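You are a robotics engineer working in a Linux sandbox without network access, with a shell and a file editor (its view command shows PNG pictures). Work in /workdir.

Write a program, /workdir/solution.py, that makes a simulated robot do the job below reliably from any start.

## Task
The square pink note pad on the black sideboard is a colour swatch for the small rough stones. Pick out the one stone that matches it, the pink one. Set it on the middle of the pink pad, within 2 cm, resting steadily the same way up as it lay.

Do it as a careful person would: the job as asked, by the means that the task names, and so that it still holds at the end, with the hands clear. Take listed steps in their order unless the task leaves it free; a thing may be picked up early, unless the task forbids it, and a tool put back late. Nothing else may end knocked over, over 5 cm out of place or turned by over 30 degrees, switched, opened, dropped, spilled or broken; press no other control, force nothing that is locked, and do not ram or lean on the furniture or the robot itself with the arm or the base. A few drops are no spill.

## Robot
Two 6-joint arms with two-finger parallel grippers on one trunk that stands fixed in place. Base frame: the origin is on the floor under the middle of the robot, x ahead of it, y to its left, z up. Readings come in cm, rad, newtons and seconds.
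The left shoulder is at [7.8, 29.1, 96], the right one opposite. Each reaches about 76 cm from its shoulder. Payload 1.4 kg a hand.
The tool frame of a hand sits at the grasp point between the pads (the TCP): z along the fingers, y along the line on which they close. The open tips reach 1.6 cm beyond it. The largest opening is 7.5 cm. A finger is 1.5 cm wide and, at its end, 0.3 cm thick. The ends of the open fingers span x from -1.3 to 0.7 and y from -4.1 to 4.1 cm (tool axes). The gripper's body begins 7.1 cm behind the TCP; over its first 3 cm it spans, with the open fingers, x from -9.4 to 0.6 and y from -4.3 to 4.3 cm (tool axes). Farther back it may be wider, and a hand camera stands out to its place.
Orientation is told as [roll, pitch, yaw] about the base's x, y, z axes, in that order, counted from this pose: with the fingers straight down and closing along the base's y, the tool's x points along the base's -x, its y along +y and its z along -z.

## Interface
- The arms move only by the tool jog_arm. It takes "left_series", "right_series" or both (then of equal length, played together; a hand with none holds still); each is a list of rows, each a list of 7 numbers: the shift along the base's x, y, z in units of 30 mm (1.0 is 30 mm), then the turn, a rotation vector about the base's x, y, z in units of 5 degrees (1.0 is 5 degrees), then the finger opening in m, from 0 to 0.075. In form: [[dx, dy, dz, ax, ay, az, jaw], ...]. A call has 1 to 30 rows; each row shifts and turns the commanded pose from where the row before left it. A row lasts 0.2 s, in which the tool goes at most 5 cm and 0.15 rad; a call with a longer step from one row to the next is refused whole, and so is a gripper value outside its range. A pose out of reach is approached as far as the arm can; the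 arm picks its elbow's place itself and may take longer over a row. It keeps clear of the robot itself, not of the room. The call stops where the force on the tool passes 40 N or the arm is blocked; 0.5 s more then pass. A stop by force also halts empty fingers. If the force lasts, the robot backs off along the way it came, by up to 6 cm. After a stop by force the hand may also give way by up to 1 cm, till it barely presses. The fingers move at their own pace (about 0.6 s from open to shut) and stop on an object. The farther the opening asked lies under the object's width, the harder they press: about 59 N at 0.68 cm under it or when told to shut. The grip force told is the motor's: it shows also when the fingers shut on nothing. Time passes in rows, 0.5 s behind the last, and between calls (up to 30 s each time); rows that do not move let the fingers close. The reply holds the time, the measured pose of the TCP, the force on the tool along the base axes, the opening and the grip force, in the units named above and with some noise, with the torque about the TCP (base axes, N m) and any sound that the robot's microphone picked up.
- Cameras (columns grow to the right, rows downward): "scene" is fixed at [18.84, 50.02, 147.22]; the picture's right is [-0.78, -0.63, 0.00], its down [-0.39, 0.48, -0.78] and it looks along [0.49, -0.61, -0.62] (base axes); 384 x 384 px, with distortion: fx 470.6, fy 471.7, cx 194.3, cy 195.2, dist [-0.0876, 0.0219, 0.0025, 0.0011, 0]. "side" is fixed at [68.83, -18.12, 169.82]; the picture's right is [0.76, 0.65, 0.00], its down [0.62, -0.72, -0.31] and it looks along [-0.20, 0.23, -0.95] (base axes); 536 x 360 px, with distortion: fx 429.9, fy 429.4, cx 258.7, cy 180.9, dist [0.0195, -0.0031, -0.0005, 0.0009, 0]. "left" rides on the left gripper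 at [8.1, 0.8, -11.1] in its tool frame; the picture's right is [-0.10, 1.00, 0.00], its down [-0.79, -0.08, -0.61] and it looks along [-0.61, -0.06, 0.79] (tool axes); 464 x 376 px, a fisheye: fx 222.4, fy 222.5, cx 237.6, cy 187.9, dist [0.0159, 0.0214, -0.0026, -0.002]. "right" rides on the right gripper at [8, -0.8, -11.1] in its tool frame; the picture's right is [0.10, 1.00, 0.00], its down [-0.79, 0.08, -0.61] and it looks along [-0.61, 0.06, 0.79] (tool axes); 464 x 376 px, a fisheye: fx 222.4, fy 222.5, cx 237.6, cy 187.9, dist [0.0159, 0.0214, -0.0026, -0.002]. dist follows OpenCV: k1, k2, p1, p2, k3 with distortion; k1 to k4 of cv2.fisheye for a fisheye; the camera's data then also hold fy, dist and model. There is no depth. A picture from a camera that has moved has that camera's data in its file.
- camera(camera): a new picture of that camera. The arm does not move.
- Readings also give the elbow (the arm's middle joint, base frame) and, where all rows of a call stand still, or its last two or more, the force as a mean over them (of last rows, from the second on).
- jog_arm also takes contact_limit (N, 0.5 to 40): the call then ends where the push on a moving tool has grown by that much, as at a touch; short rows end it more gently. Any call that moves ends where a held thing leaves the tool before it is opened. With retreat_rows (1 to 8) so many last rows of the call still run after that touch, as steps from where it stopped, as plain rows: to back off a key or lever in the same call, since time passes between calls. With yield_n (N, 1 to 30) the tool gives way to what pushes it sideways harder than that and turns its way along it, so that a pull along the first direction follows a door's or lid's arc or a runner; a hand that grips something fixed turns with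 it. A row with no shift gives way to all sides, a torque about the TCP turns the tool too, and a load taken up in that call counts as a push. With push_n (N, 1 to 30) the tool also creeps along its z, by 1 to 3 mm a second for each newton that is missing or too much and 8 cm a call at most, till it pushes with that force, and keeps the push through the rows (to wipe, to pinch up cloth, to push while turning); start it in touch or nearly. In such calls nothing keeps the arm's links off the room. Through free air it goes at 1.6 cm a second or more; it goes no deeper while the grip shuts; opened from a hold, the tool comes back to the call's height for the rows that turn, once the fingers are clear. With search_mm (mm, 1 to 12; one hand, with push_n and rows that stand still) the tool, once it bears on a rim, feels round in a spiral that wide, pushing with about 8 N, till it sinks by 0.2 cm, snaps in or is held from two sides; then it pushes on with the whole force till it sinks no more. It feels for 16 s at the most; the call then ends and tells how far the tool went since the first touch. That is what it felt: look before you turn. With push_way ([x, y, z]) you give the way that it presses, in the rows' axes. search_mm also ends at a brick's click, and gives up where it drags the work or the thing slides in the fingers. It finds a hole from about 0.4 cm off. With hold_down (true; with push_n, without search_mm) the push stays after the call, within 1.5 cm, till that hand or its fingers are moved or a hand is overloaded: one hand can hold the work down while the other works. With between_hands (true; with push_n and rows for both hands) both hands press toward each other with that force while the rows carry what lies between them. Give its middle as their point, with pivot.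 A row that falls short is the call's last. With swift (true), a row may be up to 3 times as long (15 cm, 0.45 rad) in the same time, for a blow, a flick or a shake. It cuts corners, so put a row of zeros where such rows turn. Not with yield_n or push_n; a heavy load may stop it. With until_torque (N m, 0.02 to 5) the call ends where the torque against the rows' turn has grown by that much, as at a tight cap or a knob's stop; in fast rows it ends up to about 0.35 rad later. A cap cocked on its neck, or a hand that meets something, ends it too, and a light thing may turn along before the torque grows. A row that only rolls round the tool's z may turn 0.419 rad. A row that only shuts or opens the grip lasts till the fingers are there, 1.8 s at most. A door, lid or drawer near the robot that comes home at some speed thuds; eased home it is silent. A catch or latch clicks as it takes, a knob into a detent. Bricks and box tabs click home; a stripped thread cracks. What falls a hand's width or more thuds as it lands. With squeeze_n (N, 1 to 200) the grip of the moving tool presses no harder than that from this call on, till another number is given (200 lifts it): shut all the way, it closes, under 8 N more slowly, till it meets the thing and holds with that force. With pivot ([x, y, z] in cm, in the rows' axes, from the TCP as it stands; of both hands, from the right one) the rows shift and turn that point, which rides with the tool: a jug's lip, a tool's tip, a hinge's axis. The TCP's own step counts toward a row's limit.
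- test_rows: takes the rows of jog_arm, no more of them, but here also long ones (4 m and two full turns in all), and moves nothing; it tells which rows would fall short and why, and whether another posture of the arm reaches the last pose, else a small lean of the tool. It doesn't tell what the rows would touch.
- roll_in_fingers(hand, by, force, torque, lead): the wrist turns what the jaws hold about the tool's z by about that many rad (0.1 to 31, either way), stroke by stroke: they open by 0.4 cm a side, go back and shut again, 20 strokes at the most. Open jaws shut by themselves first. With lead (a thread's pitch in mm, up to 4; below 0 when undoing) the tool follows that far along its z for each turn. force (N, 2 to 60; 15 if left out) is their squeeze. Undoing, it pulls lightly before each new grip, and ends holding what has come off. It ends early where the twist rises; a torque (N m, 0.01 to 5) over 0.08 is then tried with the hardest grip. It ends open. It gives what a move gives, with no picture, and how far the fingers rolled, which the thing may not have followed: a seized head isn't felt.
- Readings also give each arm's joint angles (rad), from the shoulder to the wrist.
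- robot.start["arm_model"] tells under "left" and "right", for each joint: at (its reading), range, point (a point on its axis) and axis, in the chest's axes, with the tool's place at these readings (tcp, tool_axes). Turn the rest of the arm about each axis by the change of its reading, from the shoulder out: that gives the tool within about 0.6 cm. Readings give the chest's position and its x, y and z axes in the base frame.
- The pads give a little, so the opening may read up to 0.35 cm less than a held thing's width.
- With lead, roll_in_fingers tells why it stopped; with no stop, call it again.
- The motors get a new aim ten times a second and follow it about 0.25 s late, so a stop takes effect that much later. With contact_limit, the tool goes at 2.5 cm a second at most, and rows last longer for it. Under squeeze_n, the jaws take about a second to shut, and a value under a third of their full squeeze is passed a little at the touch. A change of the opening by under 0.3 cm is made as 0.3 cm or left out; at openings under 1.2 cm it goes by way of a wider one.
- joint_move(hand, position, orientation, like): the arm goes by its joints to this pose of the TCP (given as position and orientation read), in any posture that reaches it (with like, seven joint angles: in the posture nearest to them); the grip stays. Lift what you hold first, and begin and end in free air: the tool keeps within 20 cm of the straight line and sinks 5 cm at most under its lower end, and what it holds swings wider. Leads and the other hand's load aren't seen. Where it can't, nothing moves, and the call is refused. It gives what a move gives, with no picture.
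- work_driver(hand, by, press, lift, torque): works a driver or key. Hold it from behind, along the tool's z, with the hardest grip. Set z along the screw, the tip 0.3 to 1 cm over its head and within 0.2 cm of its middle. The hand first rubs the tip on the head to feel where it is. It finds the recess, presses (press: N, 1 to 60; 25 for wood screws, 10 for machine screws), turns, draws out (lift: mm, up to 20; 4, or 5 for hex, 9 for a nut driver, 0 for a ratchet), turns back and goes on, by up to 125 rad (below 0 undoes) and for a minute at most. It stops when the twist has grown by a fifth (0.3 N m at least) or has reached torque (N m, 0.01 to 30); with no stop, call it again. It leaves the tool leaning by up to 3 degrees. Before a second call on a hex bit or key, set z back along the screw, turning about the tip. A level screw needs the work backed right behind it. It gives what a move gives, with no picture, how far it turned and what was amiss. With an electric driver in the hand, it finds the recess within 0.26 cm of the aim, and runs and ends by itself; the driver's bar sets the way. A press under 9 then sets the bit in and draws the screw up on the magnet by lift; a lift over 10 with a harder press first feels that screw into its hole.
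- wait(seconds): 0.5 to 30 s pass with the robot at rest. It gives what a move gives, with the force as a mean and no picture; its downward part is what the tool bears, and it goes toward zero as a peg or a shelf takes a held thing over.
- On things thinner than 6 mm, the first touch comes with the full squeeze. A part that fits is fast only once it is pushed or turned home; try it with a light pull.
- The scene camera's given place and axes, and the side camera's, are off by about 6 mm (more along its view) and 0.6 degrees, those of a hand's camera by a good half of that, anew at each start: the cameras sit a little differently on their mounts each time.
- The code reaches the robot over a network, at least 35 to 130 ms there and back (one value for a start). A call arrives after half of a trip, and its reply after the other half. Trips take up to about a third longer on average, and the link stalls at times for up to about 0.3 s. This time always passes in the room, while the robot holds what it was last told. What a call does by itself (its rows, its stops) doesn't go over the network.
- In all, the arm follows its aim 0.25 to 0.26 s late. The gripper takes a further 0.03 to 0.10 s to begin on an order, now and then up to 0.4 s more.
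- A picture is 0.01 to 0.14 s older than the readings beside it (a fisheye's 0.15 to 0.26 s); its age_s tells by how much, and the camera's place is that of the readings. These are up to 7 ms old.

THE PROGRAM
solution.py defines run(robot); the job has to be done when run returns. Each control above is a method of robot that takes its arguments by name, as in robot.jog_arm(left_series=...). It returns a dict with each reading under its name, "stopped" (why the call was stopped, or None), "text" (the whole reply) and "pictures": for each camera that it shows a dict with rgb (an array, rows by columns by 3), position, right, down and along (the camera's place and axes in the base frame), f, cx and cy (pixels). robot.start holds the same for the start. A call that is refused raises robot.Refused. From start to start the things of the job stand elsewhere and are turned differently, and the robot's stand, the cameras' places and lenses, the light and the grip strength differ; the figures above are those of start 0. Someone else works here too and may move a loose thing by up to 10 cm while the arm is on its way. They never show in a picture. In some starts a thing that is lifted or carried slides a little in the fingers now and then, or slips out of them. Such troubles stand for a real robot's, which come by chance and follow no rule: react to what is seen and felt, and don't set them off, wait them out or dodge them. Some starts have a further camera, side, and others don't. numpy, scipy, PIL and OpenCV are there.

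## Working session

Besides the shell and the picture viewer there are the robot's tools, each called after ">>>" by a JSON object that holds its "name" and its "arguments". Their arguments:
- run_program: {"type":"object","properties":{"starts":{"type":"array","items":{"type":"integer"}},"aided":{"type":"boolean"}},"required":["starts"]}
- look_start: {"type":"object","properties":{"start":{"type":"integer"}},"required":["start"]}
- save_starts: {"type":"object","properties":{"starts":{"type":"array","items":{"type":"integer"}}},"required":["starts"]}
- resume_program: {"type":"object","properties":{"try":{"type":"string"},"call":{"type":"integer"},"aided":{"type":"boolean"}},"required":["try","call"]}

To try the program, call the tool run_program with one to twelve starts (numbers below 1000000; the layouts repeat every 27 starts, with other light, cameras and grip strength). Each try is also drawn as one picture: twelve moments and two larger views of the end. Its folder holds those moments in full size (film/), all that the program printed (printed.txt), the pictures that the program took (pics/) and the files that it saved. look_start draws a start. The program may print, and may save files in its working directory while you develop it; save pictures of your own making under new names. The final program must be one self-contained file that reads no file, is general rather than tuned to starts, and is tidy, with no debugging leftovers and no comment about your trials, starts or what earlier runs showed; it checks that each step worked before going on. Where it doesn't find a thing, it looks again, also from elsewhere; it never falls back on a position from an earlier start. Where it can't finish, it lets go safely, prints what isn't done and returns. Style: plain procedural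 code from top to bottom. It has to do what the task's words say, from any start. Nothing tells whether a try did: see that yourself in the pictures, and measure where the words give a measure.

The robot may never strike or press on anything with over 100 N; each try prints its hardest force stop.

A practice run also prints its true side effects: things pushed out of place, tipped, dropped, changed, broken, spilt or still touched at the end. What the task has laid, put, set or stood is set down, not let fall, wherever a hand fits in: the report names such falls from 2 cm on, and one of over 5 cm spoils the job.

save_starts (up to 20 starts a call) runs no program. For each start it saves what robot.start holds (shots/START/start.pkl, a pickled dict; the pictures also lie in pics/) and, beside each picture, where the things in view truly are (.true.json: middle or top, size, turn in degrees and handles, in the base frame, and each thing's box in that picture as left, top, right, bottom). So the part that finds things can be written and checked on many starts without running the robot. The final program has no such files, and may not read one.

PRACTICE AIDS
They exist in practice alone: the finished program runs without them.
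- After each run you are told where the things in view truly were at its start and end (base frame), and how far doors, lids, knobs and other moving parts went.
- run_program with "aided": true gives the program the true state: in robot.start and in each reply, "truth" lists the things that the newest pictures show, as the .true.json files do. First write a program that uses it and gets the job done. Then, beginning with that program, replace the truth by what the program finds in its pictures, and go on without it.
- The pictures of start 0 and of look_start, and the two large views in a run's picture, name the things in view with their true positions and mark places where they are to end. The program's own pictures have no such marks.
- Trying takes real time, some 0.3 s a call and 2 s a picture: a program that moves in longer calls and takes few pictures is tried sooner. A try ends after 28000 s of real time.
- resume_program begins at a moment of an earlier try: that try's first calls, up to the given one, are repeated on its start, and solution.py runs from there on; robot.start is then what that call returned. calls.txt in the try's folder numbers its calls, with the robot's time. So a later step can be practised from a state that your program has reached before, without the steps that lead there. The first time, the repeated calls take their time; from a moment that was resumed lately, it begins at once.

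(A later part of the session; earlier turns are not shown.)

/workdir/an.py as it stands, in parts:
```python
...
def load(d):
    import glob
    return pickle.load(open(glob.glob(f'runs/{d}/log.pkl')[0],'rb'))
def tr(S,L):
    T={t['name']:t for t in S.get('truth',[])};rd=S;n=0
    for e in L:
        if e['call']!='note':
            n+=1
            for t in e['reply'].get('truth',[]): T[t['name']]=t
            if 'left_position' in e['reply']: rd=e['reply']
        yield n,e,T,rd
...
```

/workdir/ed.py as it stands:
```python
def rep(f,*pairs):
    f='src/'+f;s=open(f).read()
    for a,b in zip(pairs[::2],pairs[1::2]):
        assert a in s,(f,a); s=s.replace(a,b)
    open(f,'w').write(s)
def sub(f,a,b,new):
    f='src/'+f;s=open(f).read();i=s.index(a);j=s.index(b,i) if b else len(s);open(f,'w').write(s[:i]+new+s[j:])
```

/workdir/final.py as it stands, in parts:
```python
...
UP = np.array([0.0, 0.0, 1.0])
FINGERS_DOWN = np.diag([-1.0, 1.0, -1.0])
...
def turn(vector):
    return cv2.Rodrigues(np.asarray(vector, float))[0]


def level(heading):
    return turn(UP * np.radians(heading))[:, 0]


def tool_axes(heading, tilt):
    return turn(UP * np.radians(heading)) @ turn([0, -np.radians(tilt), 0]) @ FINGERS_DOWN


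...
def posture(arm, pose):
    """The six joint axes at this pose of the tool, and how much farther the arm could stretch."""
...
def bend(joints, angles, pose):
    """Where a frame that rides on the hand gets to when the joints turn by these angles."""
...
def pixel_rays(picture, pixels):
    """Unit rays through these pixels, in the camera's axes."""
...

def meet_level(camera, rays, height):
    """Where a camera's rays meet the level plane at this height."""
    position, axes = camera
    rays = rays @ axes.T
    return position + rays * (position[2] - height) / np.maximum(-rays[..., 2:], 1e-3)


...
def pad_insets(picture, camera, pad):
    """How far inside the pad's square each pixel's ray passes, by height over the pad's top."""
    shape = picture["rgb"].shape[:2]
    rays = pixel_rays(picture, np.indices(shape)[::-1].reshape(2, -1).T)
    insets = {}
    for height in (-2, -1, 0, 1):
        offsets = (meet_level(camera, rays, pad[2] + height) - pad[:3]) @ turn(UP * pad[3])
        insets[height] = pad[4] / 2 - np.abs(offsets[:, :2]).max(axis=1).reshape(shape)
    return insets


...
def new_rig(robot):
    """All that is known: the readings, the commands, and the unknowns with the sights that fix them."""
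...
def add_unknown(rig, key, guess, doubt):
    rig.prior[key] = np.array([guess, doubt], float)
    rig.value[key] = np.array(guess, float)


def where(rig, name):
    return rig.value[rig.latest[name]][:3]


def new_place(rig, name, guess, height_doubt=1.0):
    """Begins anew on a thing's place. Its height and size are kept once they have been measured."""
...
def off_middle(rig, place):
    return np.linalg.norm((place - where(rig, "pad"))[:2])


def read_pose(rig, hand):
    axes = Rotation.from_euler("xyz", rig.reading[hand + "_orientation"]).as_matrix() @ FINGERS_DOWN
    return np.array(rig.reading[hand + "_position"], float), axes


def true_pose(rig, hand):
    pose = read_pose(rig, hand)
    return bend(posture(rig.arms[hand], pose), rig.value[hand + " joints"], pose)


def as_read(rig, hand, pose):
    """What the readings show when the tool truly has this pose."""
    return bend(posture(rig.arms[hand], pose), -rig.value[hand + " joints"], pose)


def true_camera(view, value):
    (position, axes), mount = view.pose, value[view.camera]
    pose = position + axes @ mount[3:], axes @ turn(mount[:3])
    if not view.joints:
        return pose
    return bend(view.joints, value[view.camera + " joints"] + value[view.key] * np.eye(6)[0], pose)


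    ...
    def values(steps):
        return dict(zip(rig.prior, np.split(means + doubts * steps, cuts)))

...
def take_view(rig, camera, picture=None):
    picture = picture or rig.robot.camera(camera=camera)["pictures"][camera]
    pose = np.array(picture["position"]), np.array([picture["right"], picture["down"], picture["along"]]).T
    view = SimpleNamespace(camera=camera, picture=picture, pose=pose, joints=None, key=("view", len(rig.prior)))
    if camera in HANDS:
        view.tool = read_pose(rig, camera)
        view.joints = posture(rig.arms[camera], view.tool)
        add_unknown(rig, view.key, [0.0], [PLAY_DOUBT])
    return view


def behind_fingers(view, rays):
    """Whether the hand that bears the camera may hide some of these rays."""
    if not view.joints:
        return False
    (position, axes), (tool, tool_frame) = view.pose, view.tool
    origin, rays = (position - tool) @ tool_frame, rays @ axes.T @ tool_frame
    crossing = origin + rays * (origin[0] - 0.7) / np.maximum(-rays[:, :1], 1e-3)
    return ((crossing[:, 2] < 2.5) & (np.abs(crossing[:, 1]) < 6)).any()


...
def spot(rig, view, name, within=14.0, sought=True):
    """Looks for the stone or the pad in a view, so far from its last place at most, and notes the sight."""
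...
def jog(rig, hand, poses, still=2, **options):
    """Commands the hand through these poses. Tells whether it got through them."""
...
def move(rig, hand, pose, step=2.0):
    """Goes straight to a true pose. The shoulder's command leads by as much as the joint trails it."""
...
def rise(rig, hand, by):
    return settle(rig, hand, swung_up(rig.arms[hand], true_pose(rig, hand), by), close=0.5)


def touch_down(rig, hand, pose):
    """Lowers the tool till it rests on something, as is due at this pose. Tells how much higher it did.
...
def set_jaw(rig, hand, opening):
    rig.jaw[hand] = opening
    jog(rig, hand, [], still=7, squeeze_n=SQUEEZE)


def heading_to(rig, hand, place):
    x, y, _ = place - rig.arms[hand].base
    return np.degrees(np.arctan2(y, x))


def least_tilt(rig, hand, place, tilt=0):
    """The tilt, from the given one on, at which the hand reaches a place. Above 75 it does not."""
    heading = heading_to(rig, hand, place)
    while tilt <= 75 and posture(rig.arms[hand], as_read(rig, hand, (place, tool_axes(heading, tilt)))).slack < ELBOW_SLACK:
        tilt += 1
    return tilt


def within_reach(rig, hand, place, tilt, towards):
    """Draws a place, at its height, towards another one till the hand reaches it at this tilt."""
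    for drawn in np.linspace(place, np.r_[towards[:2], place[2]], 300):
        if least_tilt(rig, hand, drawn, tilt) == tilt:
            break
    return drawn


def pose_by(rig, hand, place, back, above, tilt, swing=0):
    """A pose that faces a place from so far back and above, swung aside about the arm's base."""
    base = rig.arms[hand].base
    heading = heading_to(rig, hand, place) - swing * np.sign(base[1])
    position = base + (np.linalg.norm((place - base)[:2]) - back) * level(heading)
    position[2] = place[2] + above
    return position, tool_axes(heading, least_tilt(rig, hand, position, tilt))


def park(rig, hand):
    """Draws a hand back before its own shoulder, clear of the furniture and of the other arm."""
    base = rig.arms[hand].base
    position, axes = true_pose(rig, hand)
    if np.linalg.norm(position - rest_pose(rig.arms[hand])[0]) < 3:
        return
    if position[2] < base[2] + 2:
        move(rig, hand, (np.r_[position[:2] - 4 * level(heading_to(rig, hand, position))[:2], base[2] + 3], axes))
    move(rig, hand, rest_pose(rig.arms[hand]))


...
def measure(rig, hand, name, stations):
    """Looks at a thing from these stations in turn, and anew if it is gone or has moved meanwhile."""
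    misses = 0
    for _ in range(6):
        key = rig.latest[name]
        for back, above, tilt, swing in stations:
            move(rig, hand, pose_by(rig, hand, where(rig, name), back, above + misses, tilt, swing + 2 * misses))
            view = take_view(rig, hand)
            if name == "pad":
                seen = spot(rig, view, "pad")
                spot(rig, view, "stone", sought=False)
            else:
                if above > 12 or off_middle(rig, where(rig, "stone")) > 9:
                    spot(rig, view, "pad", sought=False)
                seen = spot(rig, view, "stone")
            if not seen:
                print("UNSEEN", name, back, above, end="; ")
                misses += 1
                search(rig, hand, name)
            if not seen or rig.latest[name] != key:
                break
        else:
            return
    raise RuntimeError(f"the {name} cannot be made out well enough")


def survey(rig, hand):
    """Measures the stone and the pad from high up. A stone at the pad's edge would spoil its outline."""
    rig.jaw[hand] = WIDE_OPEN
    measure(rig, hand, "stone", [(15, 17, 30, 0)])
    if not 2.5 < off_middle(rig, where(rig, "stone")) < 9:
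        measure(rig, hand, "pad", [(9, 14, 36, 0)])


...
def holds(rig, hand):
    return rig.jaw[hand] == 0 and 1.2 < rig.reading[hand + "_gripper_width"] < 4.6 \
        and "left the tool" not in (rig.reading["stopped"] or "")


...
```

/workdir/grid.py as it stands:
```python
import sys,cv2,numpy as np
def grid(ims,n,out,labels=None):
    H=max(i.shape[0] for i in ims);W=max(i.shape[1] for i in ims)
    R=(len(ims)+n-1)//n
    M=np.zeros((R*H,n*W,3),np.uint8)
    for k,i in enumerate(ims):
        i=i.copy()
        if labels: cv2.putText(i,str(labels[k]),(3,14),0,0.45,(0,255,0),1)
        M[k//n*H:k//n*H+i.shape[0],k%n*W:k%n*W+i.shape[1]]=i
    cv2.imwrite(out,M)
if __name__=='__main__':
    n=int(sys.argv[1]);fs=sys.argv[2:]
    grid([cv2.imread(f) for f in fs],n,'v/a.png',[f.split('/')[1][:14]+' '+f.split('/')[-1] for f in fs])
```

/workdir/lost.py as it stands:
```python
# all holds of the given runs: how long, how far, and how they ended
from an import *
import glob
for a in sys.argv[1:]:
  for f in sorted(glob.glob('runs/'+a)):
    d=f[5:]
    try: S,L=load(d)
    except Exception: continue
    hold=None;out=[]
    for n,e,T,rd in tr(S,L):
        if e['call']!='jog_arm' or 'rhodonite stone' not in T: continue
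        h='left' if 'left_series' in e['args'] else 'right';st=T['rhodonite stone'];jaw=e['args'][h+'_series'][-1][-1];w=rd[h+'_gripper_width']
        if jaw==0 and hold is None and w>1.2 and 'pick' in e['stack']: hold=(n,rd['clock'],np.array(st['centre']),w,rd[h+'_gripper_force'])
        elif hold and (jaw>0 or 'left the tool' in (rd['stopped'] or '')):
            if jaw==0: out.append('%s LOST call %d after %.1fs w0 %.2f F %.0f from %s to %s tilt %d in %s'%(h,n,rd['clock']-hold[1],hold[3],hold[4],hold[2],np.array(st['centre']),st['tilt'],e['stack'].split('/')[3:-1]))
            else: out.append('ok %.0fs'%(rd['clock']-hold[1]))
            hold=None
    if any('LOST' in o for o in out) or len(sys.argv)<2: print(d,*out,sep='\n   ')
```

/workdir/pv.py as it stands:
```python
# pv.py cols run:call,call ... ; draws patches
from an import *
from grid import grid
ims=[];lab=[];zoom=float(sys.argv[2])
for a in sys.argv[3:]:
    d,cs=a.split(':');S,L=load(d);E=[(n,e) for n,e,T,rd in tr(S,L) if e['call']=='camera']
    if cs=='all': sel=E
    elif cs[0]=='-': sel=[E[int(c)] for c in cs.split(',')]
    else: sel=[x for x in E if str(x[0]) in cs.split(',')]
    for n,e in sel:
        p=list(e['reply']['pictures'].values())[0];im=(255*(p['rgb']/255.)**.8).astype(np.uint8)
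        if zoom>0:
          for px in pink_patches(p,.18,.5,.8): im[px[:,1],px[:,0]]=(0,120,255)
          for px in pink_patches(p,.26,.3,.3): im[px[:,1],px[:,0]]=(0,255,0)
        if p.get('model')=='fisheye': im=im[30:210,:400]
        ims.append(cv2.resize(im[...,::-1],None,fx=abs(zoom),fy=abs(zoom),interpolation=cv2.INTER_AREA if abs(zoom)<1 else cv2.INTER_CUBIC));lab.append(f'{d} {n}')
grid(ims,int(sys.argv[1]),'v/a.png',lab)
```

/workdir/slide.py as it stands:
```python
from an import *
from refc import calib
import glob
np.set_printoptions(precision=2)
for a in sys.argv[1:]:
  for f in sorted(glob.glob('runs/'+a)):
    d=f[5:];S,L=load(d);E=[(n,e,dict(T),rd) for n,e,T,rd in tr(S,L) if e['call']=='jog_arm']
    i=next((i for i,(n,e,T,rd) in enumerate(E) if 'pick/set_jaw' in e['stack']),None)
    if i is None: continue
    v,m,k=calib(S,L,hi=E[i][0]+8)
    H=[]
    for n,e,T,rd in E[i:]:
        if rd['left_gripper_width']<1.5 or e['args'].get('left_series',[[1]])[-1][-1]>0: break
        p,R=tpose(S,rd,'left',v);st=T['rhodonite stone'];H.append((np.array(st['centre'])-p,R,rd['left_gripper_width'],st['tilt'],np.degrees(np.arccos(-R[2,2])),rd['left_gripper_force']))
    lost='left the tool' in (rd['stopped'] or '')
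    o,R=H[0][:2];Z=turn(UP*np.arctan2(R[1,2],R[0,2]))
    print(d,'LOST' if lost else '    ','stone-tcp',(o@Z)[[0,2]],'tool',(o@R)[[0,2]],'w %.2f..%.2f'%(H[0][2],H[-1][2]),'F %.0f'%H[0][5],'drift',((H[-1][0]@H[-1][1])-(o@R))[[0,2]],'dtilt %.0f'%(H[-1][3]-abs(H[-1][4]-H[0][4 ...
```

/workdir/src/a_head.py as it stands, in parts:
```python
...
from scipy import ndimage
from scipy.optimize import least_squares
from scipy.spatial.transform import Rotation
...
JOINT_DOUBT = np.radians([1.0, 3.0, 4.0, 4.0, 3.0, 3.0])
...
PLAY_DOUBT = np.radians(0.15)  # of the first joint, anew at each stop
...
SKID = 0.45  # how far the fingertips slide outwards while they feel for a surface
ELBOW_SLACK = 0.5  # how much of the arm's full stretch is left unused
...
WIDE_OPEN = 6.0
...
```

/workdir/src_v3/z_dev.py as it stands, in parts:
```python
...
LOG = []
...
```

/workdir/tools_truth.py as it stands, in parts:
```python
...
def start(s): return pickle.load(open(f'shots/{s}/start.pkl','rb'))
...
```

```bash
cd /workdir && sed -i "s/^    lost=/    if not H: continue\n    lost=/" slide.py && python slide.py '018*' '019*' '020*' '021*' 2>&1 | cut -c1-150
```

```text
018_start0      stone-tcp [-0.34 -0.05] tool [ 0.25 -0.24] w 2.72..2.69 F 16 drift [0.59 0.03] dtilt -9
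018_start12      stone-tcp [-0.94 -0.45] tool [ 0.95 -0.44] w 2.77..2.65 F 13 drift [0.37 0.58] dtilt -0
018_start13      stone-tcp [-0.80 -0.28] tool [ 0.71 -0.46] w 2.76..2.67 F 15 drift [0.26 0.22] dtilt -0
018_start14      stone-tcp [-0.86 -0.16] tool [ 0.67 -0.56] w 2.77..2.77 F 15 drift [0.13 0.25] dtilt 1
018_start15      stone-tcp [-0.11 -0.37] tool [0.36 0.15] w 2.91..2.89 F 16 drift [0.03 0.47] dtilt 0
018_start18      stone-tcp [-0.97 -0.59] tool [ 1.07 -0.39] w 2.76..2.73 F 13 drift [0.16 0.19] dtilt 0
018_start19 LOST stone-tcp [-0.99 -0.74] tool [ 1.20 -0.32] w 2.77..2.77 F 12 drift [0.00 0.00] dtilt 2
018_start26 LOST stone-tcp [ 0.31 -0.41] tool [0.13 0.50] w 2.80..2.80 F 9 drift [0.10 0.08] dtilt 0
018_start5      stone-tcp [-0.29 -0.52] tool [0.58 0.10] w 2.75..2.73 F 14 drift [0.14 0.32] dtilt -5
018_start6      stone-tcp [-0.77 -0.16] tool [ 0.60 -0.51] w 2.80..2.76 F 16 drift [0.21 0.31] dtilt -8
018_start7      stone-tcp [ 0.26 -0.28] tool [0.06 0.38] w 2.80..2.80 F 9 drift [0.01 0.29] dtilt -4
019_start10      stone-tcp [-0.36 -0.11] tool [ 0.31 -0.21] w 2.81..2.81 F 11 drift [0.15 0.26] dtilt -0
019_start11      stone-tcp [-0.69 -0.36] tool [ 0.70 -0.32] w 2.76..2.69 F 14 drift [0.17 0.17] dtilt -5
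019_start15      stone-tcp [ 0.23 -0.66] tool [0.38 0.59] w 2.84..2.84 F 15 drift [0.02 0.17] dtilt -0
019_start19      stone-tcp [-0.17 -0.40] tool [0.42 0.11] w 2.77..2.77 F 14 drift [0.20 1.12] dtilt -2
019_start20      stone-tcp [-0.20 -0.82] tool [0.76 0.35] w 2.77..2.77 F 12 drift [0.14 0.12] dtilt 1
019_start22      stone-tcp [-0.15 -0.44] tool [0.44 0.15] w 2.77..2.77 F 12 drift [0.18 0.36] dtilt 1
019_start23      stone-tcp [0.37 0.17] tool [-0.37  0.17] w 2.97..2.94 F 14 drift [-0.02  0.42] dtilt -4
019_start25      stone-tcp [-0.12 -0.30] tool [0.30 0.10] w 2.81..2.79 F 13 drift [0.09 0.22] dtilt 1
019_start26 LOST stone-tcp [ 0.72 -0.27] tool [-0.24  0.73] w 2.90..2.90 F 13 drift [0.00 0.00] dtilt 1
019_start27 LOST stone-tcp [-0.15 -0.94] tool [0.84 0.45] w 2.78..2.78 F 15 drift [0.21 0.01] dtilt 0
019_start35      stone-tcp [-0.43 -0.20] tool [ 0.42 -0.21] w 2.84..2.81 F 16 drift [0.10 0.53] dtilt 1
019_start4      stone-tcp [ 0.09 -0.52] tool [0.35 0.39] w 2.76..2.73 F 13 drift [0.18 0.03] dtilt 2
020_start0      stone-tcp [0.23 0.11] tool [-0.23  0.11] w 2.81..2.77 F 27 drift [0.49 0.17] dtilt -6
020_start11      stone-tcp [-0.78 -0.49] tool [ 0.86 -0.32] w 2.62..2.59 F 28 drift [0.25 0.00] dtilt -5
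020_start19 LOST stone-tcp [ 0.13 -0.55] tool [0.34 0.45] w 2.77..2.77 F 26 drift [ 0.06 -0.04] dtilt 1
020_start24      stone-tcp [ 0.48 -0.38] tool [-0.01  0.61] w 2.84..2.81 F 30 drift [0.06 0.19] dtilt -1
020_start26      stone-tcp [ 0.79 -0.27] tool [-0.29  0.78] w 2.83..2.83 F 27 drift [0.08 0.15] dtilt -3
020_start27      stone-tcp [-0.56 -0.76] tool [0.95 0.02] w 2.76..2.76 F 27 drift [0.52 0.17] dtilt -1
020_start35 LOST stone-tcp [ 0.11 -0.23] tool [0.11 0.23] w 2.83..2.83 F 29 drift [-0.05 -0.04] dtilt 1
020_start9      stone-tcp [-0.15 -0.32] tool [0.34 0.09] w 3.00..2.71 F 28 drift [0.48 0.28] dtilt 5
021_start28      stone-tcp [-1.01 -0.14] tool [ 0.73 -0.72] w 2.75..2.75 F 9 drift [0.57 0.29] dtilt -2
021_start29      stone-tcp [-0.39 -0.61] tool [0.72 0.07] w 2.76..2.74 F 12 drift [0.27 0.02] dtilt -4
021_start30      stone-tcp [-0.50 -0.04] tool [ 0.35 -0.37] w 2.78..2.78 F 14 drift [0.28 0.30] dtilt 1
021_start32      stone-tcp [-0.48 -0.72] tool [0.86 0.07] w 2.78..2.76 F 9 drift [0.05 0.25] dtilt -2
021_start33      stone-tcp [-0.45 -0.49] tool [ 0.67 -0.04] w 2.80..2.76 F 11 drift [0.43 0.69] dtilt -5
021_start34      stone-tcp [-0.03 -0.30] tool [0.25 0.16] w 2.79..2.77 F 14 drift [0.12 0.14] dtilt -4
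021_start37      stone-tcp [-0.48 -0.29] tool [ 0.52 -0.19] w 2.82..2.78 F 12 drift [0.30 0.40] dtilt -2
021_start38      stone-tcp [-0.30 -0.67] tool [0.71 0.19] w 2.78..2.73 F 10 drift [ 0.37 -0.02] dtilt -10
021_start39      stone-tcp [-0.18 -0.44] tool [0.46 0.13] w 2.83..2.81 F 13 drift [0.09 0.25] dtilt -2
021_start40 LOST stone-tcp [-0.40 -0.37] tool [ 0.54 -0.10] w 2.70..2.70 F 14 drift [0.03 0.08] dtilt -0
021_start42      stone-tcp [-0.28 -0.10] tool [ 0.25 -0.15] w 2.81..2.81 F 16 drift [0.06 0.09] dtilt 1
021_start43      stone-tcp [-0.00 -0.73] tool [0.59 0.44] w 2.74..2.74 F 13 drift [0.29 0.01] dtilt 1
```

```bash
cd /workdir && cat > x_top.py <<'E'

def top_pose(rig, hand, place, roll=110, tilt=40, above=17, back=3):
    cam = rig.robot.start["pictures"][hand]
    p0 = np.array(rig.robot.start[hand + "_position"]); a0 = Rotation.from_euler("xyz", rig.robot.start[hand + "_orientation"]).as_matrix() @ FINGERS_DOWN
    mount = (np.array(cam["position"]) - p0) @ a0
    side = np.sign(rig.arms[hand].base[1])
    for b in np.arange(back, 15, 0.5):
        heading = heading_to(rig, hand, place)
        for _ in range(3):
            axes = tool_axes(heading, tilt) @ turn([0, 0, np.radians(roll) * side])
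            position = place + above * UP - b * level(heading) - axes @ mount
            heading = heading_to(rig, hand, position + axes @ rig.arms[hand].cross)
        if posture(rig.arms[hand], as_read(rig, hand, (position, axes))).slack > 0.5: break
    print(hand, 'top pose', position, 'back', b)
    return position, axes
def top_look(rig, hand):
    st = where(rig, "stone")
    move(rig, hand, pose_by(rig, hand, st, 8, 14, 36))
    move(rig, hand, top_pose(rig, hand, st))
    take_view(rig, hand)
    move(rig, hand, pose_by(rig, hand, st, 8, 14, 36))
_pick = pick
DONE = []
def pick(rig, hand):
    if not DONE:
        DONE.append(1); measure(rig, hand, "stone", [(8, 12, 30, 16)]); top_look(rig, hand)
    return _pick(rig, hand)
_job = do_job
def do_job(rig):
    _job(rig)
    park(rig, "left"); survey(rig, "right"); top_look(rig, "right")
E
cat > build.sh <<'E'
cat src/[a-y]_*.py > final.py
if [ "$1" = final ]; then cp final.py solution.py; else cat final.py $1 src/z_dev.py > solution.py; fi
python -m py_compile solution.py
E
sh build.sh x_top.py && python - <<'E'
from an import *
exec(open('x_top.py').read())
S=pickle.load(open('shots/0/start.pkl','rb'));rig=new_rig(SimpleNamespace(start=S))
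for h,pl in(('left',[66.4,16.1,83.5]),('left',[66.4,6.1,83.5]),('right',[62,-7,84]),('right',[60,-17,84])):
    p,R=top_pose(rig,h,np.array(pl));print(p+R@[8,0,-11.1],[p+R@[-9.4,y,-7.1] for y in(-4.3,4.3)])
E
```

```text
left top pose [64.7  8.9 89.8] back 3.0
[ 63.1  17.8 100.0] [array([52.5,  6.1, 90.5]), array([57.1,  1.0, 95.7])]
left top pose [63.7 -0.8 89.8] back 3.0
[ 63.3   8.2 100.0] [array([51.2, -1.8, 90.5]), array([55.0, -7.6, 95.7])]
right top pose [59.2 -0.2 90.3] back 3.0
[ 59.0  -9.2 100.5] [array([50.3,  6.4, 96.2]), array([46.7,  0.6, 91.0])]
right top pose [58.2 -9.8 90.3] back 3.0
[ 56.7 -18.8 100.5] [array([50.3, -2.1, 96.2]), array([45.9, -7.4, 91.0])]
```

>>> {"name": "run_program", "arguments": {"starts": [39,11,44], "aided": true}}

```text
start 39: the program ran to its end; ended at 149 s after 78 calls; force stops 0; side effects: none; picture: runs/022_start39/film.png
truly, at the start (base frame, cm): rhodonite stone middle [66.4, 16.1, 83.5], turned -144.0 degrees; sticky notes middle [62.6, -12.0, 82.5], turned 59.0 degrees; quartz stone middle [64.7, 11.1, 83.5], turned -72.0 degrees; coral piece middle [63.4, 31.3, 86.8], turned -90.0 degrees; malachite stone middle [59.5, -30.0, 82.9], turned -90.0 degrees; stone dish middle [69.0, 12.5, 83.9], turned -90.0 degrees; quartz stone middle [69.0, 8.0, 83.7], turned 0.0 degrees
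truly, at the end (base frame, cm): rhodonite stone middle [63.0, -12.4, 84.0], turned -176.0 degrees; sticky notes middle [62.7, -12.1, 82.5], turned 59.0 degrees; malachite stone middle [59.5, -30.0, 82.9], turned -90.0 degrees; coral piece middle [63.4, 31.3, 86.8], turned -90.0 degrees; table flag middle [66.5, -35.7, 105.5], turned 40.0 degrees; pyrite cluster middle [62.8, -42.5, 83.9], turned -90.0 degrees
truly, parts that move: salt lamp switch turns from 0 (shut) to 50 (open) degrees: 50 at the start, 50 to 50 on the way, 50 at the end; black sideboard top drawer slides from 0 (shut) to 280 (open) mm: 0 at the start, 0 to 0 on the way, 0 at the end
left top pose [63.14  9.05 89.19] back 3.0
pick left 50 w4.2 early 0.0; short 0.0 lean 55; early -0.1; off 0.1
UNSEEN stone 15 17; UNSEEN stone 15 17; MOVED pad [4.   1.81 1.74] t 125.0; right top pose [55.35 -4.14 88.87] back 3.0

start 11: the program ran to its end; ended at 126 s after 61 calls; force stops 0; side effects: none; picture: runs/022_start11/film.png
truly, at the start (base frame, cm): rhodonite stone middle [66.4, 6.1, 83.5], turned -144.0 degrees; sticky notes middle [62.3, -17.0, 82.5], turned -145.0 degrees; quartz stone middle [64.7, 1.1, 83.5], turned -72.0 degrees; malachite stone middle [59.5, -40.0, 82.9], turned -90.0 degrees; quartz stone middle [69.0, -2.0, 83.7], turned 0.0 degrees; coral piece middle [63.4, 21.3, 86.8], turned -90.0 degrees
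truly, at the end (base frame, cm): rhodonite stone middle [61.4, -16.4, 84.0], turned -174.0 degrees; sticky notes middle [62.3, -17.0, 82.5], turned -145.0 degrees; coral piece middle [63.4, 21.3, 86.8], turned -90.0 degrees; malachite stone middle [59.5, -40.0, 82.9], turned -90.0 degrees; table flag middle [66.5, -45.7, 105.5], turned 40.0 degrees
truly, parts that move: salt lamp switch turns from 0 (shut) to 50 (open) degrees: 50 at the start, 50 to 50 on the way, 50 at the end; black sideboard top drawer slides from 0 (shut) to 280 (open) mm: 0 at the start, 0 to 0 on the way, 0 at the end
left top pose [62.9  -2.01 89.42] back 3.0
pick left 50 w4.6 early 0.3; short 0.5 lean 63; early 0.5; off 1.1
right top pose [59.21 -9.62 89.43] back 3.0

start 44: the program ran to its end; ended at 385 s after 205 calls; force stops 0; side effects: none; picture: runs/022_start44/film.png
truly, at the start (base frame, cm): rhodonite stone middle [66.4, 11.1, 83.5], turned -144.0 degrees; sticky notes middle [60.3, -16.5, 82.5], turned 77.0 degrees; malachite stone middle [59.5, -35.0, 82.9], turned -90.0 degrees; coral piece middle [63.4, 26.3, 86.8], turned -90.0 degrees
truly, at the end (base frame, cm): rhodonite stone middle [60.7, -17.0, 84.0], turned -149.0 degrees; sticky notes middle [60.3, -16.5, 82.5], turned 77.0 degrees; malachite stone middle [59.5, -35.0, 82.9], turned -90.0 degrees; coral piece middle [63.4, 26.3, 86.8], turned -90.0 degrees; table flag middle [66.5, -40.7, 105.5], turned 40.0 degrees; pyrite cluster middle [62.8, -47.5, 83.9], turned -90.0 degrees
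truly, parts that move: black sideboard top drawer slides from 0 (shut) to 280 (open) mm: 0 at the start, 0 to 0 on the way, 0 at the end; salt lamp switch turns from 0 (shut) to 50 (open) degrees: 50 at the start, 50 to 50 on the way, 50 at the end
left top pose [63.03  4.21 89.33] back 3.0
pick left 50 w4.3 early 0.0; LOST 59.0; off 30.0
pick left 50 w4.0 early -0.0; LOST 97.2; off 29.3
pick left 50 w4.0 early -0.3; LOST 143.1; off 18.8
pick right 50 w4.3 early 0.8; NO GRIP None 0.0
off 18.3
pick right 50 w4.1 early 1.0; NO GRIP None 0.0
off 18.6
pick right 50 w4.0 early 0.3; short 0.0 lean 50; early 0.4; off 0.5
right top pose [ 58.42 -10.24  89.06] back 3.0
```

```bash
cd /workdir && python lost.py '022*' | cut -c1-200; python slide.py '022_start44'; python an.py 022_start39 nc 48 80 | cut -c1-150; python - <<'E'
from an import *
from grid import grid
ims=[];lab=[]
for d in('022_start39','022_start11','022_start44'):
    S,L=load(d)
    for n,e,T,rd in tr(S,L):
        if e['call']=='camera' and e['stack'].endswith('top_look/take_view'):
            p=list(e['reply']['pictures'].values())[0];ims.append(cv2.resize((255*(p['rgb'][...,::-1]/255.)**.7).astype(np.uint8),None,fx=.8,fy=.8));lab.append(f'{d} {n}')
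grid(ims[::2]+ims[1::2],3,'v/a.png',lab[::2]+lab[1::2])
E
```

```text
022_start44
   left LOST call 29 after 4.1s w0 2.81 F 13 from [66.1 10.7 83.5] to [65.3 13.2 83.6] tilt 117 in ['deliver', 'rise', 'settle', 'move']
   left LOST call 52 after 1.9s w0 2.64 F 13 from [65.2 12.7 83.6] to [64.9 12.4 83.6] tilt 117 in ['deliver', 'rise', 'settle', 'move']
   left LOST call 78 after 6.8s w0 2.11 F 10 from [64.8 11.6 83.9] to [66.6  1.1 83.5] tilt 0 in ['deliver', 'settle', 'move']
   ok 31s
022_start44 LOST stone-tcp [-0.03 -0.64] tool [0.52 0.38] w 2.81..2.81 F 13 drift [0.11 0.05] dtilt 1
48 camera left do_job/do_job/survey/measure/take_view
48    left ('pad', 6) dm 1.6 err [-0.2  0.2 -1.2] [7.2] dq [ 1.0  1.2 -0.3 -0.2  2.1 -2.9]
48    left ('stone', 16) dm 0.3 err [-0.3  0.5 -1.2] [] dq [ 1.0  1.3 -0.3 -0.2  2.1 -2.9]
52 camera right do_job/survey/measure/take_view
54 camera right do_job/survey/measure/search/take_view
56 camera right do_job/survey/measure/search/take_view
56    right ('stone', 16) dm 0.3 err [-0.6  0.9 -1.2] [] dq [-0.1 -0.4  0.2 -0.3  0.5  0.3]
58 camera right do_job/survey/measure/take_view
60 camera right do_job/survey/measure/search/take_view
62 camera right do_job/survey/measure/search/take_view
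64 camera right do_job/survey/measure/search/take_view
66 camera right do_job/survey/measure/search/take_view
66    right ('stone', 16) dm 2.9 err [-0.6  0.9 -1.2] [] dq [-0.5 -0.4  0.0  0.1  0.1  4.4]
68 camera right do_job/survey/measure/take_view
68    right DROP ('pad', 6) dm 0.0 err [-0.1  0.4 -1.6] [7.2] dq [ 1.1  1.5 -0.3 -0.2  2.1 -2.9]
68    right ('stone', 16) dm 15.4 err [-2.1  1.2 -1.1] [] dq [-0.7 -2.0  1.7 -0.3 -0.8  2.5]
70 camera right do_job/survey/measure/take_view
70    right ('pad', 29) dm 52.7 err [ 1.7  0.9 -2.2] [7.3] dq [-1.4  4.3 -2.3  1.2 -3.7  0.4]
70    right DROP ('stone', 16) dm 0.0 err [-4.9  1.3 -1.4] [] dq [-0.8  2.8  0.9 -0.5  1.8 -3.2]
72 camera right do_job/survey/measure/take_view
72    right ('pad', 29) dm 3.6 err [ 1.3  0.9 -2.2] [7.4] dq [-1.5  4.7 -2.6  1.3 -4.0  0.1]
72    right DROP ('stone', 16) dm 0.0 err [-5.0  1.3 -1.4] [] dq [-0.8  2.8  0.9 -0.6  1.8 -3.2]
75 camera right do_job/top_look/take_view
```

View /workdir/v/a.png

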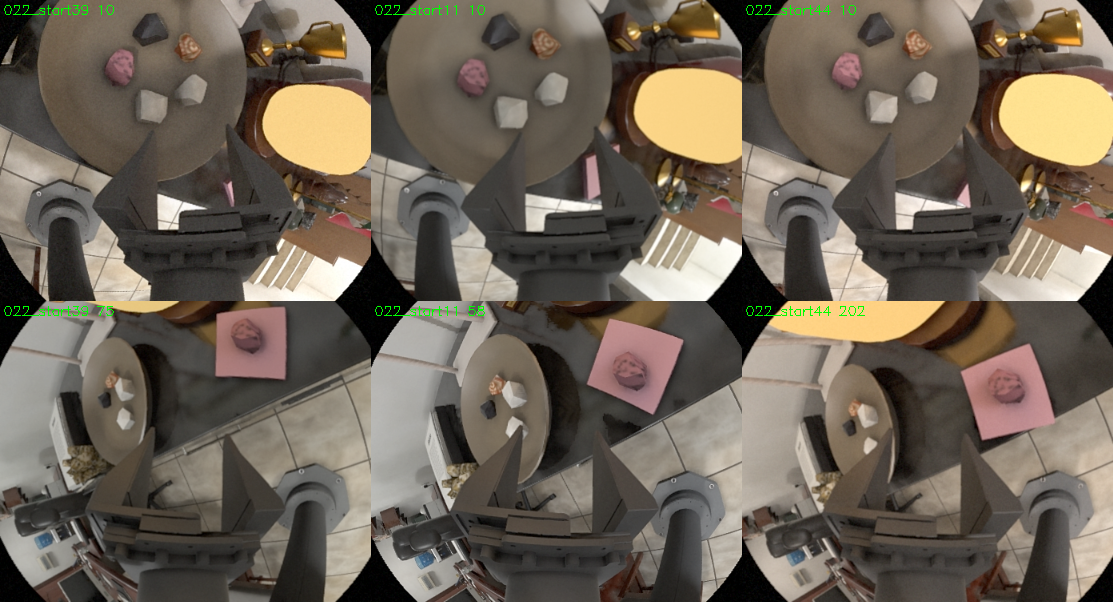

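```bash
cd /workdir && python pv.py 2 1.3 022_start39:52,68,70,56
```

```text
(no output)
```

View /workdir/v/a.png

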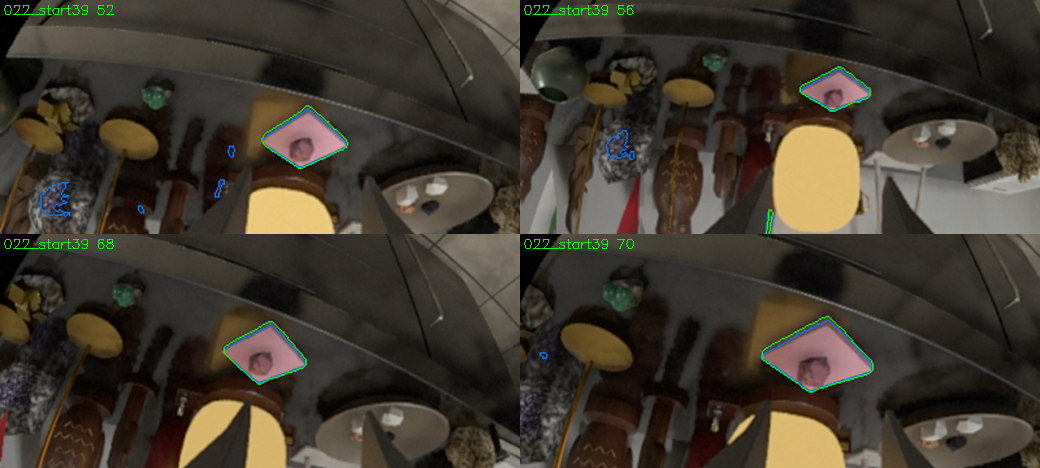

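```bash
cd /workdir && python - <<'E'
from ed import *
rep('a_head.py','from scipy.optimize','from scipy.interpolate import griddata\nfrom scipy.optimize')
rep('b_geom.py','''def tool_axes(heading, tilt):
    return turn(UP * np.radians(heading)) @ turn([0, -np.radians(tilt), 0]) @ FINGERS_DOWN
''','''def tool_axes(heading, tilt, roll=0):
    return Rotation.from_euler("ZYZ", [heading, -tilt, -roll], degrees=True).as_matrix() @ FINGERS_DOWN
''')
rep('d_est.py','''    return bend(view.joints, value[view.camera + " joints"] + value[view.key] * np.eye(6)[0], pose)
''','''    play = np.r_[value[view.key], np.zeros(5)][:6]
    return bend(view.joints, value[view.camera + " joints"] + play, pose)
''','''        view.tool = read_pose(rig, camera)
        view.joints = posture(rig.arms[camera], view.tool)
        add_unknown(rig, view.key, [0.0], [PLAY_DOUBT])
''','''        view.tool, view.jaw = read_pose(rig, camera), rig.jaw[camera]
        view.joints = posture(rig.arms[camera], view.tool)
        rolled = abs(view.tool[1][2, 1]) > 0.4  # the wrist then sags in another way
        play = JOINT_DOUBT / 2 if rolled else [PLAY_DOUBT]
        add_unknown(rig, view.key, np.zeros(len(play)), play)
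''','''    return ((crossing[:, 2] < 2.5) & (np.abs(crossing[:, 1]) < 6)).any()
''','''    aside, along = np.abs(crossing[:, 1]), crossing[:, 2]
    return ((along < 2.2) & (aside < 6) & ((aside > view.jaw / 2 - 0.5) | (along < -2))).any()
''')
rep('c_see.py','''    shape = picture["rgb"].shape[:2]
    rays = pixel_rays(picture, np.indices(shape)[::-1].reshape(2, -1).T)
    insets = {}
    for height in (-2, -1, 0, 1):
        offsets = (meet_level(camera, rays, pad[2] + height) - pad[:3]) @ turn(UP * pad[3])
        insets[height] = pad[4] / 2 - np.abs(offsets[:, :2]).max(axis=1).reshape(shape)
''','''    rays, insets = all_rays(picture), {}
    for height in (-2, -1, 0, 1):
        offsets = (meet_level(camera, rays, pad[2] + height) - pad[:3]) @ turn(UP * pad[3])
        insets[height] = pad[4] / 2 - np.abs(offsets[..., :2]).max(axis=2)
''')
rep('b_geom.py','def meet_level(','''def all_rays(picture):
    shape = picture["rgb"].shape[:2]
    return pixel_rays(picture, np.indices(shape)[::-1].reshape(2, -1).T).reshape(*shape, 3)


def meet_level(''')
sub('e_move.py','def least_tilt','def within_reach','''def least_tilt(rig, hand, place, tilt=0, roll=0):
    """The tilt, from the given one on, at which the hand reaches a place. Above 75 it does not."""
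    arm, heading = rig.arms[hand], heading_to(rig, hand, place)
    while tilt <= 75 and posture(arm, as_read(rig, hand, (place, tool_axes(heading, tilt, roll)))).slack < ELBOW_SLACK:
        tilt += 1
    return tilt


''')
sub('e_move.py','def pose_by','def park','''def pose_by(rig, hand, place, back, above, tilt, swing=0, roll=0):
    """A pose that faces a place from so far back and above, swung inwards about the arm's base."""
    base = rig.arms[hand].base
    heading, roll = heading_to(rig, hand, place) - swing * np.sign(base[1]), roll * np.sign(base[1])
    position = base + (np.linalg.norm((place - base)[:2]) - back) * level(heading)
    position[2] = place[2] + above
    return position, tool_axes(heading, least_tilt(rig, hand, position, tilt, roll), roll)


''')
rep('f_job.py','''        for back, above, tilt, swing in stations:
            move(rig, hand, pose_by(rig, hand, where(rig, name), back, above + misses, tilt, swing + 2 * misses))
''','''        for back, above, *angles in stations:
            move(rig, hand, pose_by(rig, hand, where(rig, name), back + misses, above + misses, *angles))
''','''                if above > 12 or off_middle(rig, where(rig, "stone")) > 9:
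                    spot(rig, view, "pad", sought=False)
''','''                if above > 12 or len(angles) > 2 or off_middle(rig, where(rig, "stone")) > 9:
                    spot(rig, view, "pad", sought=False)
''','''        else:
            return
    raise RuntimeError(f"the {name} cannot''','''        else:
            return view
    raise RuntimeError(f"the {name} cannot''')
E
cat > x_roll.py <<'E'

MODE = 1
def truth(rig):
    t = [t for t in rig.reading.get("truth", []) if t["name"] == "rhodonite stone"]
    return "%s yaw %d tilt %d" % (t[0]["centre"], t[0]["yaw"], t[0]["tilt"]) if t else "?"
def top_look(rig, hand):
    rig.jaw[hand] = WIDE_OPEN
    view = measure(rig, hand, "stone", [(0, 7, 40, 7, 105)])
    LOG.append(dict(call='note', name='face', picture=view.picture, camera=true_camera(view, rig.value), stone=where(rig, "stone").copy()))
_pick = pick
DONE = []
def pick(rig, hand):
    if not DONE:
        DONE.append(1); top_look(rig, hand)
    return _pick(rig, hand)
def roll_over(rig, hand):
    measure(rig, hand, "stone", [(8, 12, 30, 16), (0, 8, 45, 9), (0, 7.5, 40, 0)])
    stone = where(rig, "stone")
    pose = pose_by(rig, hand, stone, SKID + 0.1, 0.7, 15)
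    t1 = np.degrees(np.arccos(-pose[1][2, 2]))
    early = touch_down(rig, hand, pose)
    set_jaw(rig, hand, 0)
    position, axes = true_pose(rig, hand)
    offset = (stone - position) @ axes * [1, 0, 1]
    print("t1 %.0f early %.1f w %.1f" % (t1, early, rig.reading[hand + "_gripper_width"]), truth(rig), end='; ')
    if holds(rig, hand): rise(rig, hand, 2.5)
    if holds(rig, hand):
        pad = where(rig, "pad"); axes = tool_axes(heading_to(rig, hand, pad), 70)
        place = pad + 1.6 * UP - axes @ offset - 1.5 * level(heading_to(rig, hand, pad))
        early = touch_down(rig, hand, (place, axes))
        print("early %.1f" % early, holds(rig, hand), truth(rig), end='; ')
    new_place(rig, "stone", where(rig, "pad") + 1.0 * UP, 0.4)
    rig.jaw[hand] = 5.5; jog(rig, hand, [], still=7); rise(rig, hand, 6)
    print('->', truth(rig))
_job = do_job
def do_job(rig):
    _job(rig)
    park(rig, "left"); survey(rig, "right"); top_look(rig, "right")
    for i in range(7):
        roll_over(rig, "right"); survey(rig, "right"); top_look(rig, "right")
E
sh build.sh x_roll.py; python - <<'E'
exec(open('final.py').read())
print(np.abs(tool_axes(20,40,105)-turn(UP*np.radians(20))@turn([0,-np.radians(40),0])@FINGERS_DOWN@turn([0,0,np.radians(105)])).max())
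E
```

```text
2.220446049250313e-16
```

>>> {"name": "run_program", "arguments": {"starts": [39,37,43], "aided": true}}

```text
start 39: the program ran to its end; ended at 527 s after 232 calls; force stops 0; side effects: none; picture: runs/023_start39/film.png
truly, at the start (base frame, cm): rhodonite stone middle [66.4, 16.1, 83.5], turned -144.0 degrees; sticky notes middle [62.6, -12.0, 82.5], turned 59.0 degrees; quartz stone middle [64.7, 11.1, 83.5], turned -72.0 degrees; coral piece middle [63.4, 31.3, 86.8], turned -90.0 degrees; malachite stone middle [59.5, -30.0, 82.9], turned -90.0 degrees; stone dish middle [69.0, 12.5, 83.9], turned -90.0 degrees; quartz stone middle [69.0, 8.0, 83.7], turned 0.0 degrees
truly, at the end (base frame, cm): rhodonite stone middle [67.7, -12.1, 84.0], turned 151.0 degrees; sticky notes middle [63.8, -12.6, 82.5], turned 61.0 degrees; malachite stone middle [59.5, -30.0, 82.9], turned -90.0 degrees; table flag middle [66.5, -35.7, 105.5], turned 40.0 degrees; coral piece middle [63.4, 31.3, 86.8], turned -90.0 degrees; pyrite cluster middle [62.8, -42.5, 83.9], turned -90.0 degrees; small pot middle [60.5, -53.0, 85.1], turned -90.0 degrees
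truly, parts that move: salt lamp switch turns from 0 (shut) to 50 (open) degrees: 50 at the start, 50 to 50 on the way, 50 at the end; black sideboard top drawer slides from 0 (shut) to 280 (open) mm: 0 at the start, 0 to 0 on the way, 0 at the end
pick left 50 w4.2 early 0.1; short 0.0 lean 53; early 0.1; off 0.4
t1 24 early 0.1 w 0.0 [64.1, -11.2, 84.0] yaw 178 tilt 0; -> [64.4, -12.0, 84.0] yaw 178 tilt 0
t1 27 early -0.3 w 0.0 [65.4, -11.2, 84.0] yaw -173 tilt 0; -> [65.4, -11.1, 84.0] yaw -173 tilt 0
MOVED pad [ 1.29 -0.05  0.08] t 203.5; t1 30 early 0.1 w 2.4 [66.0, -10.8, 84.2] yaw 172 tilt 13; -> [66.7, -11.8, 84.0] yaw 154 tilt 0
t1 32 early 2.6 w 0.0 [66.7, -11.8, 84.0] yaw 154 tilt 0; -> [66.7, -11.8, 84.0] yaw 154 tilt 0
t1 31 early 1.1 w 0.0 [66.9, -11.8, 84.0] yaw 156 tilt 0; -> [66.9, -11.8, 84.0] yaw 156 tilt 0
t1 31 early -0.8 w 0.0 [67.7, -12.1, 84.0] yaw 152 tilt 0; -> [67.7, -12.1, 84.0] yaw 151 tilt 0
t1 32 early 2.2 w 0.0 [67.7, -12.1, 84.0] yaw 151 tilt 0; -> [67.7, -12.1, 84.0] yaw 151 tilt 0

start 37: the program ran to its end; ended at 746 s after 373 calls; force stops 0; side effects: none; picture: runs/023_start37/film.png
truly, at the start (base frame, cm): rhodonite stone middle [66.4, 16.1, 83.5], turned -144.0 degrees; sticky notes middle [59.3, -15.8, 82.5], turned -18.0 degrees; quartz stone middle [64.7, 11.1, 83.5], turned -72.0 degrees; coral piece middle [63.4, 31.3, 86.8], turned -90.0 degrees; malachite stone middle [59.5, -30.0, 82.9], turned -90.0 degrees; stone dish middle [69.0, 12.5, 83.9], turned -90.0 degrees; quartz stone middle [69.0, 8.0, 83.7], turned 0.0 degrees
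truly, at the end (base frame, cm): rhodonite stone middle [59.7, -15.9, 84.0], turned 114.0 degrees; sticky notes middle [60.3, -15.4, 82.5], turned -18.0 degrees; malachite stone middle [59.5, -30.0, 82.9], turned -90.0 degrees; coral piece middle [63.4, 31.3, 86.8], turned -90.0 degrees; table flag middle [66.5, -35.7, 105.5], turned 40.0 degrees; pyrite cluster middle [62.8, -42.5, 83.9], turned -90.0 degrees; small pot middle [60.5, -53.0, 85.1], turned -90.0 degrees
truly, parts that move: salt lamp switch turns from 0 (shut) to 50 (open) degrees: 50 at the start, 50 to 50 on the way, 50 at the end; black sideboard top drawer slides from 0 (shut) to 280 (open) mm: 0 at the start, 0 to 0 on the way, 0 at the end
pick left 50 w4.2 early 0.1; short 0.0 lean 55; early -0.4; off 0.9
t1 17 early 0.3 w 3.0 [58.9, -15.5, 84.1] yaw -176 tilt 0; early 0.1 True [58.0, -16.5, 84.8] yaw 177 tilt 53; -> [60.0, -16.0, 84.0] yaw 173 tilt 0
t1 17 early 0.3 w 3.0 [59.9, -15.9, 84.0] yaw 174 tilt 0; early -0.3 True [58.2, -16.3, 84.7] yaw 165 tilt 50; -> [60.0, -15.9, 84.0] yaw 166 tilt 0
t1 17 early 0.3 w 2.9 [59.8, -15.8, 84.1] yaw 169 tilt 0; early -0.4 True [58.3, -16.2, 84.6] yaw 159 tilt 47; -> [59.0, -16.1, 84.0] yaw 169 tilt 0
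t1 15 early 0.7 w 2.8 [58.9, -15.9, 84.1] yaw 168 tilt 0; early -0.4 True [58.3, -16.2, 84.8] yaw 155 tilt 54; -> [60.3, -16.2, 84.0] yaw 145 tilt 0
t1 18 early 0.8 w 2.9 [60.4, -15.5, 84.2] yaw 149 tilt 10; early -0.5 True [58.4, -15.9, 84.6] yaw 127 tilt 50; -> [59.2, -16.5, 84.0] yaw 133 tilt 0
t1 15 early 0.4 w 2.9 [59.2, -15.9, 84.4] yaw 134 tilt 19; early -0.7 True [58.6, -15.9, 84.6] yaw 96 tilt 68; -> [60.7, -16.4, 84.0] yaw 116 tilt 0
t1 19 early 0.8 w 3.4 [60.6, -16.2, 84.0] yaw 117 tilt 0; early -0.5 True [58.4, -16.2, 84.6] yaw 113 tilt 50; -> [59.7, -15.9, 84.0] yaw 114 tilt 0

start 43: the program ran to its end; ended at 597 s after 276 calls; force stops 0; side effects: none; picture: runs/023_start43/film.png
truly, at the start (base frame, cm): rhodonite stone middle [61.4, 16.1, 83.5], turned -144.0 degrees; sticky notes middle [55.6, -6.3, 82.5], turned 87.0 degrees; quartz stone middle [59.7, 11.1, 83.5], turned -72.0 degrees; coral piece middle [58.4, 31.3, 86.8], turned -90.0 degrees; stone dish middle [64.0, 12.5, 83.9], turned -90.0 degrees; quartz stone middle [64.0, 8.0, 83.7], turned 0.0 degrees; malachite stone middle [54.5, -30.0, 82.9], turned -90.0 degrees; obsidian stone middle [66.6, 16.1, 83.6], turned 144.0 degrees; agate stone middle [68.3, 11.1, 83.4], turned 72.0 degrees
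truly, at the end (base frame, cm): rhodonite stone middle [58.3, -5.3, 84.0], turned -173.0 degrees; sticky notes middle [56.0, -5.3, 82.5], turned 86.0 degrees; coral piece middle [58.4, 31.3, 86.8], turned -90.0 degrees; malachite stone middle [54.5, -30.0, 82.9], turned -90.0 degrees; table flag middle [61.5, -35.7, 105.5], turned 40.0 degrees; pyrite cluster middle [57.9, -42.5, 83.9], turned -90.0 degrees; quartz stone middle [59.7, 11.1, 83.5], turned -72.0 degrees; small pot middle [55.5, -53.0, 85.1], turned -90.0 degrees; table flag middle [63.5, -51.2, 105.5], turned 40.0 degrees; stone dish middle [64.0, 12.5, 83.9], turned -90.0 degrees
truly, parts that move: salt lamp switch turns from 0 (shut) to 50 (open) degrees: 50 at the start, 50 to 50 on the way, 50 at the end; black sideboard top drawer slides from 0 (shut) to 280 (open) mm: 0 at the start, 0 to 0 on the way, 0 at the end
pick left 50 w4.4 early 0.4; short 0.0 lean 50; early 0.4; off 0.2
t1 15 early -0.1 w 2.3 [55.8, -5.6, 84.1] yaw 176 tilt 9; -> [55.9, -5.7, 84.0] yaw 171 tilt 0
t1 15 early -0.1 w 0.0 [57.6, -4.4, 84.0] yaw -175 tilt 0; -> [57.6, -4.4, 84.0] yaw -175 tilt 0
t1 19 early -0.1 w 0.0 [58.6, -3.8, 84.0] yaw -168 tilt 0; -> [58.4, -3.3, 84.0] yaw -169 tilt 0
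t1 23 early 0.4 w 3.0 [58.4, -3.3, 84.1] yaw -169 tilt 0; early 0.0 True [54.1, -7.0, 84.9] yaw -175 tilt 39; -> [54.9, -7.0, 84.0] yaw -168 tilt 0
t1 15 early 0.2 w 0.0 [56.2, -6.5, 84.0] yaw -170 tilt 0; -> [56.2, -6.5, 84.0] yaw -170 tilt 0
t1 15 early 0.2 w 0.0 [57.2, -5.9, 84.0] yaw -178 tilt 0; -> [57.2, -5.9, 84.0] yaw -178 tilt 0
t1 16 early 0.1 w 0.0 [58.3, -5.3, 84.0] yaw -173 tilt 0; -> [58.3, -5.3, 84.0] yaw -173 tilt 0
MOVED pad [0.76 0.9  0.02] t 565.1;
```

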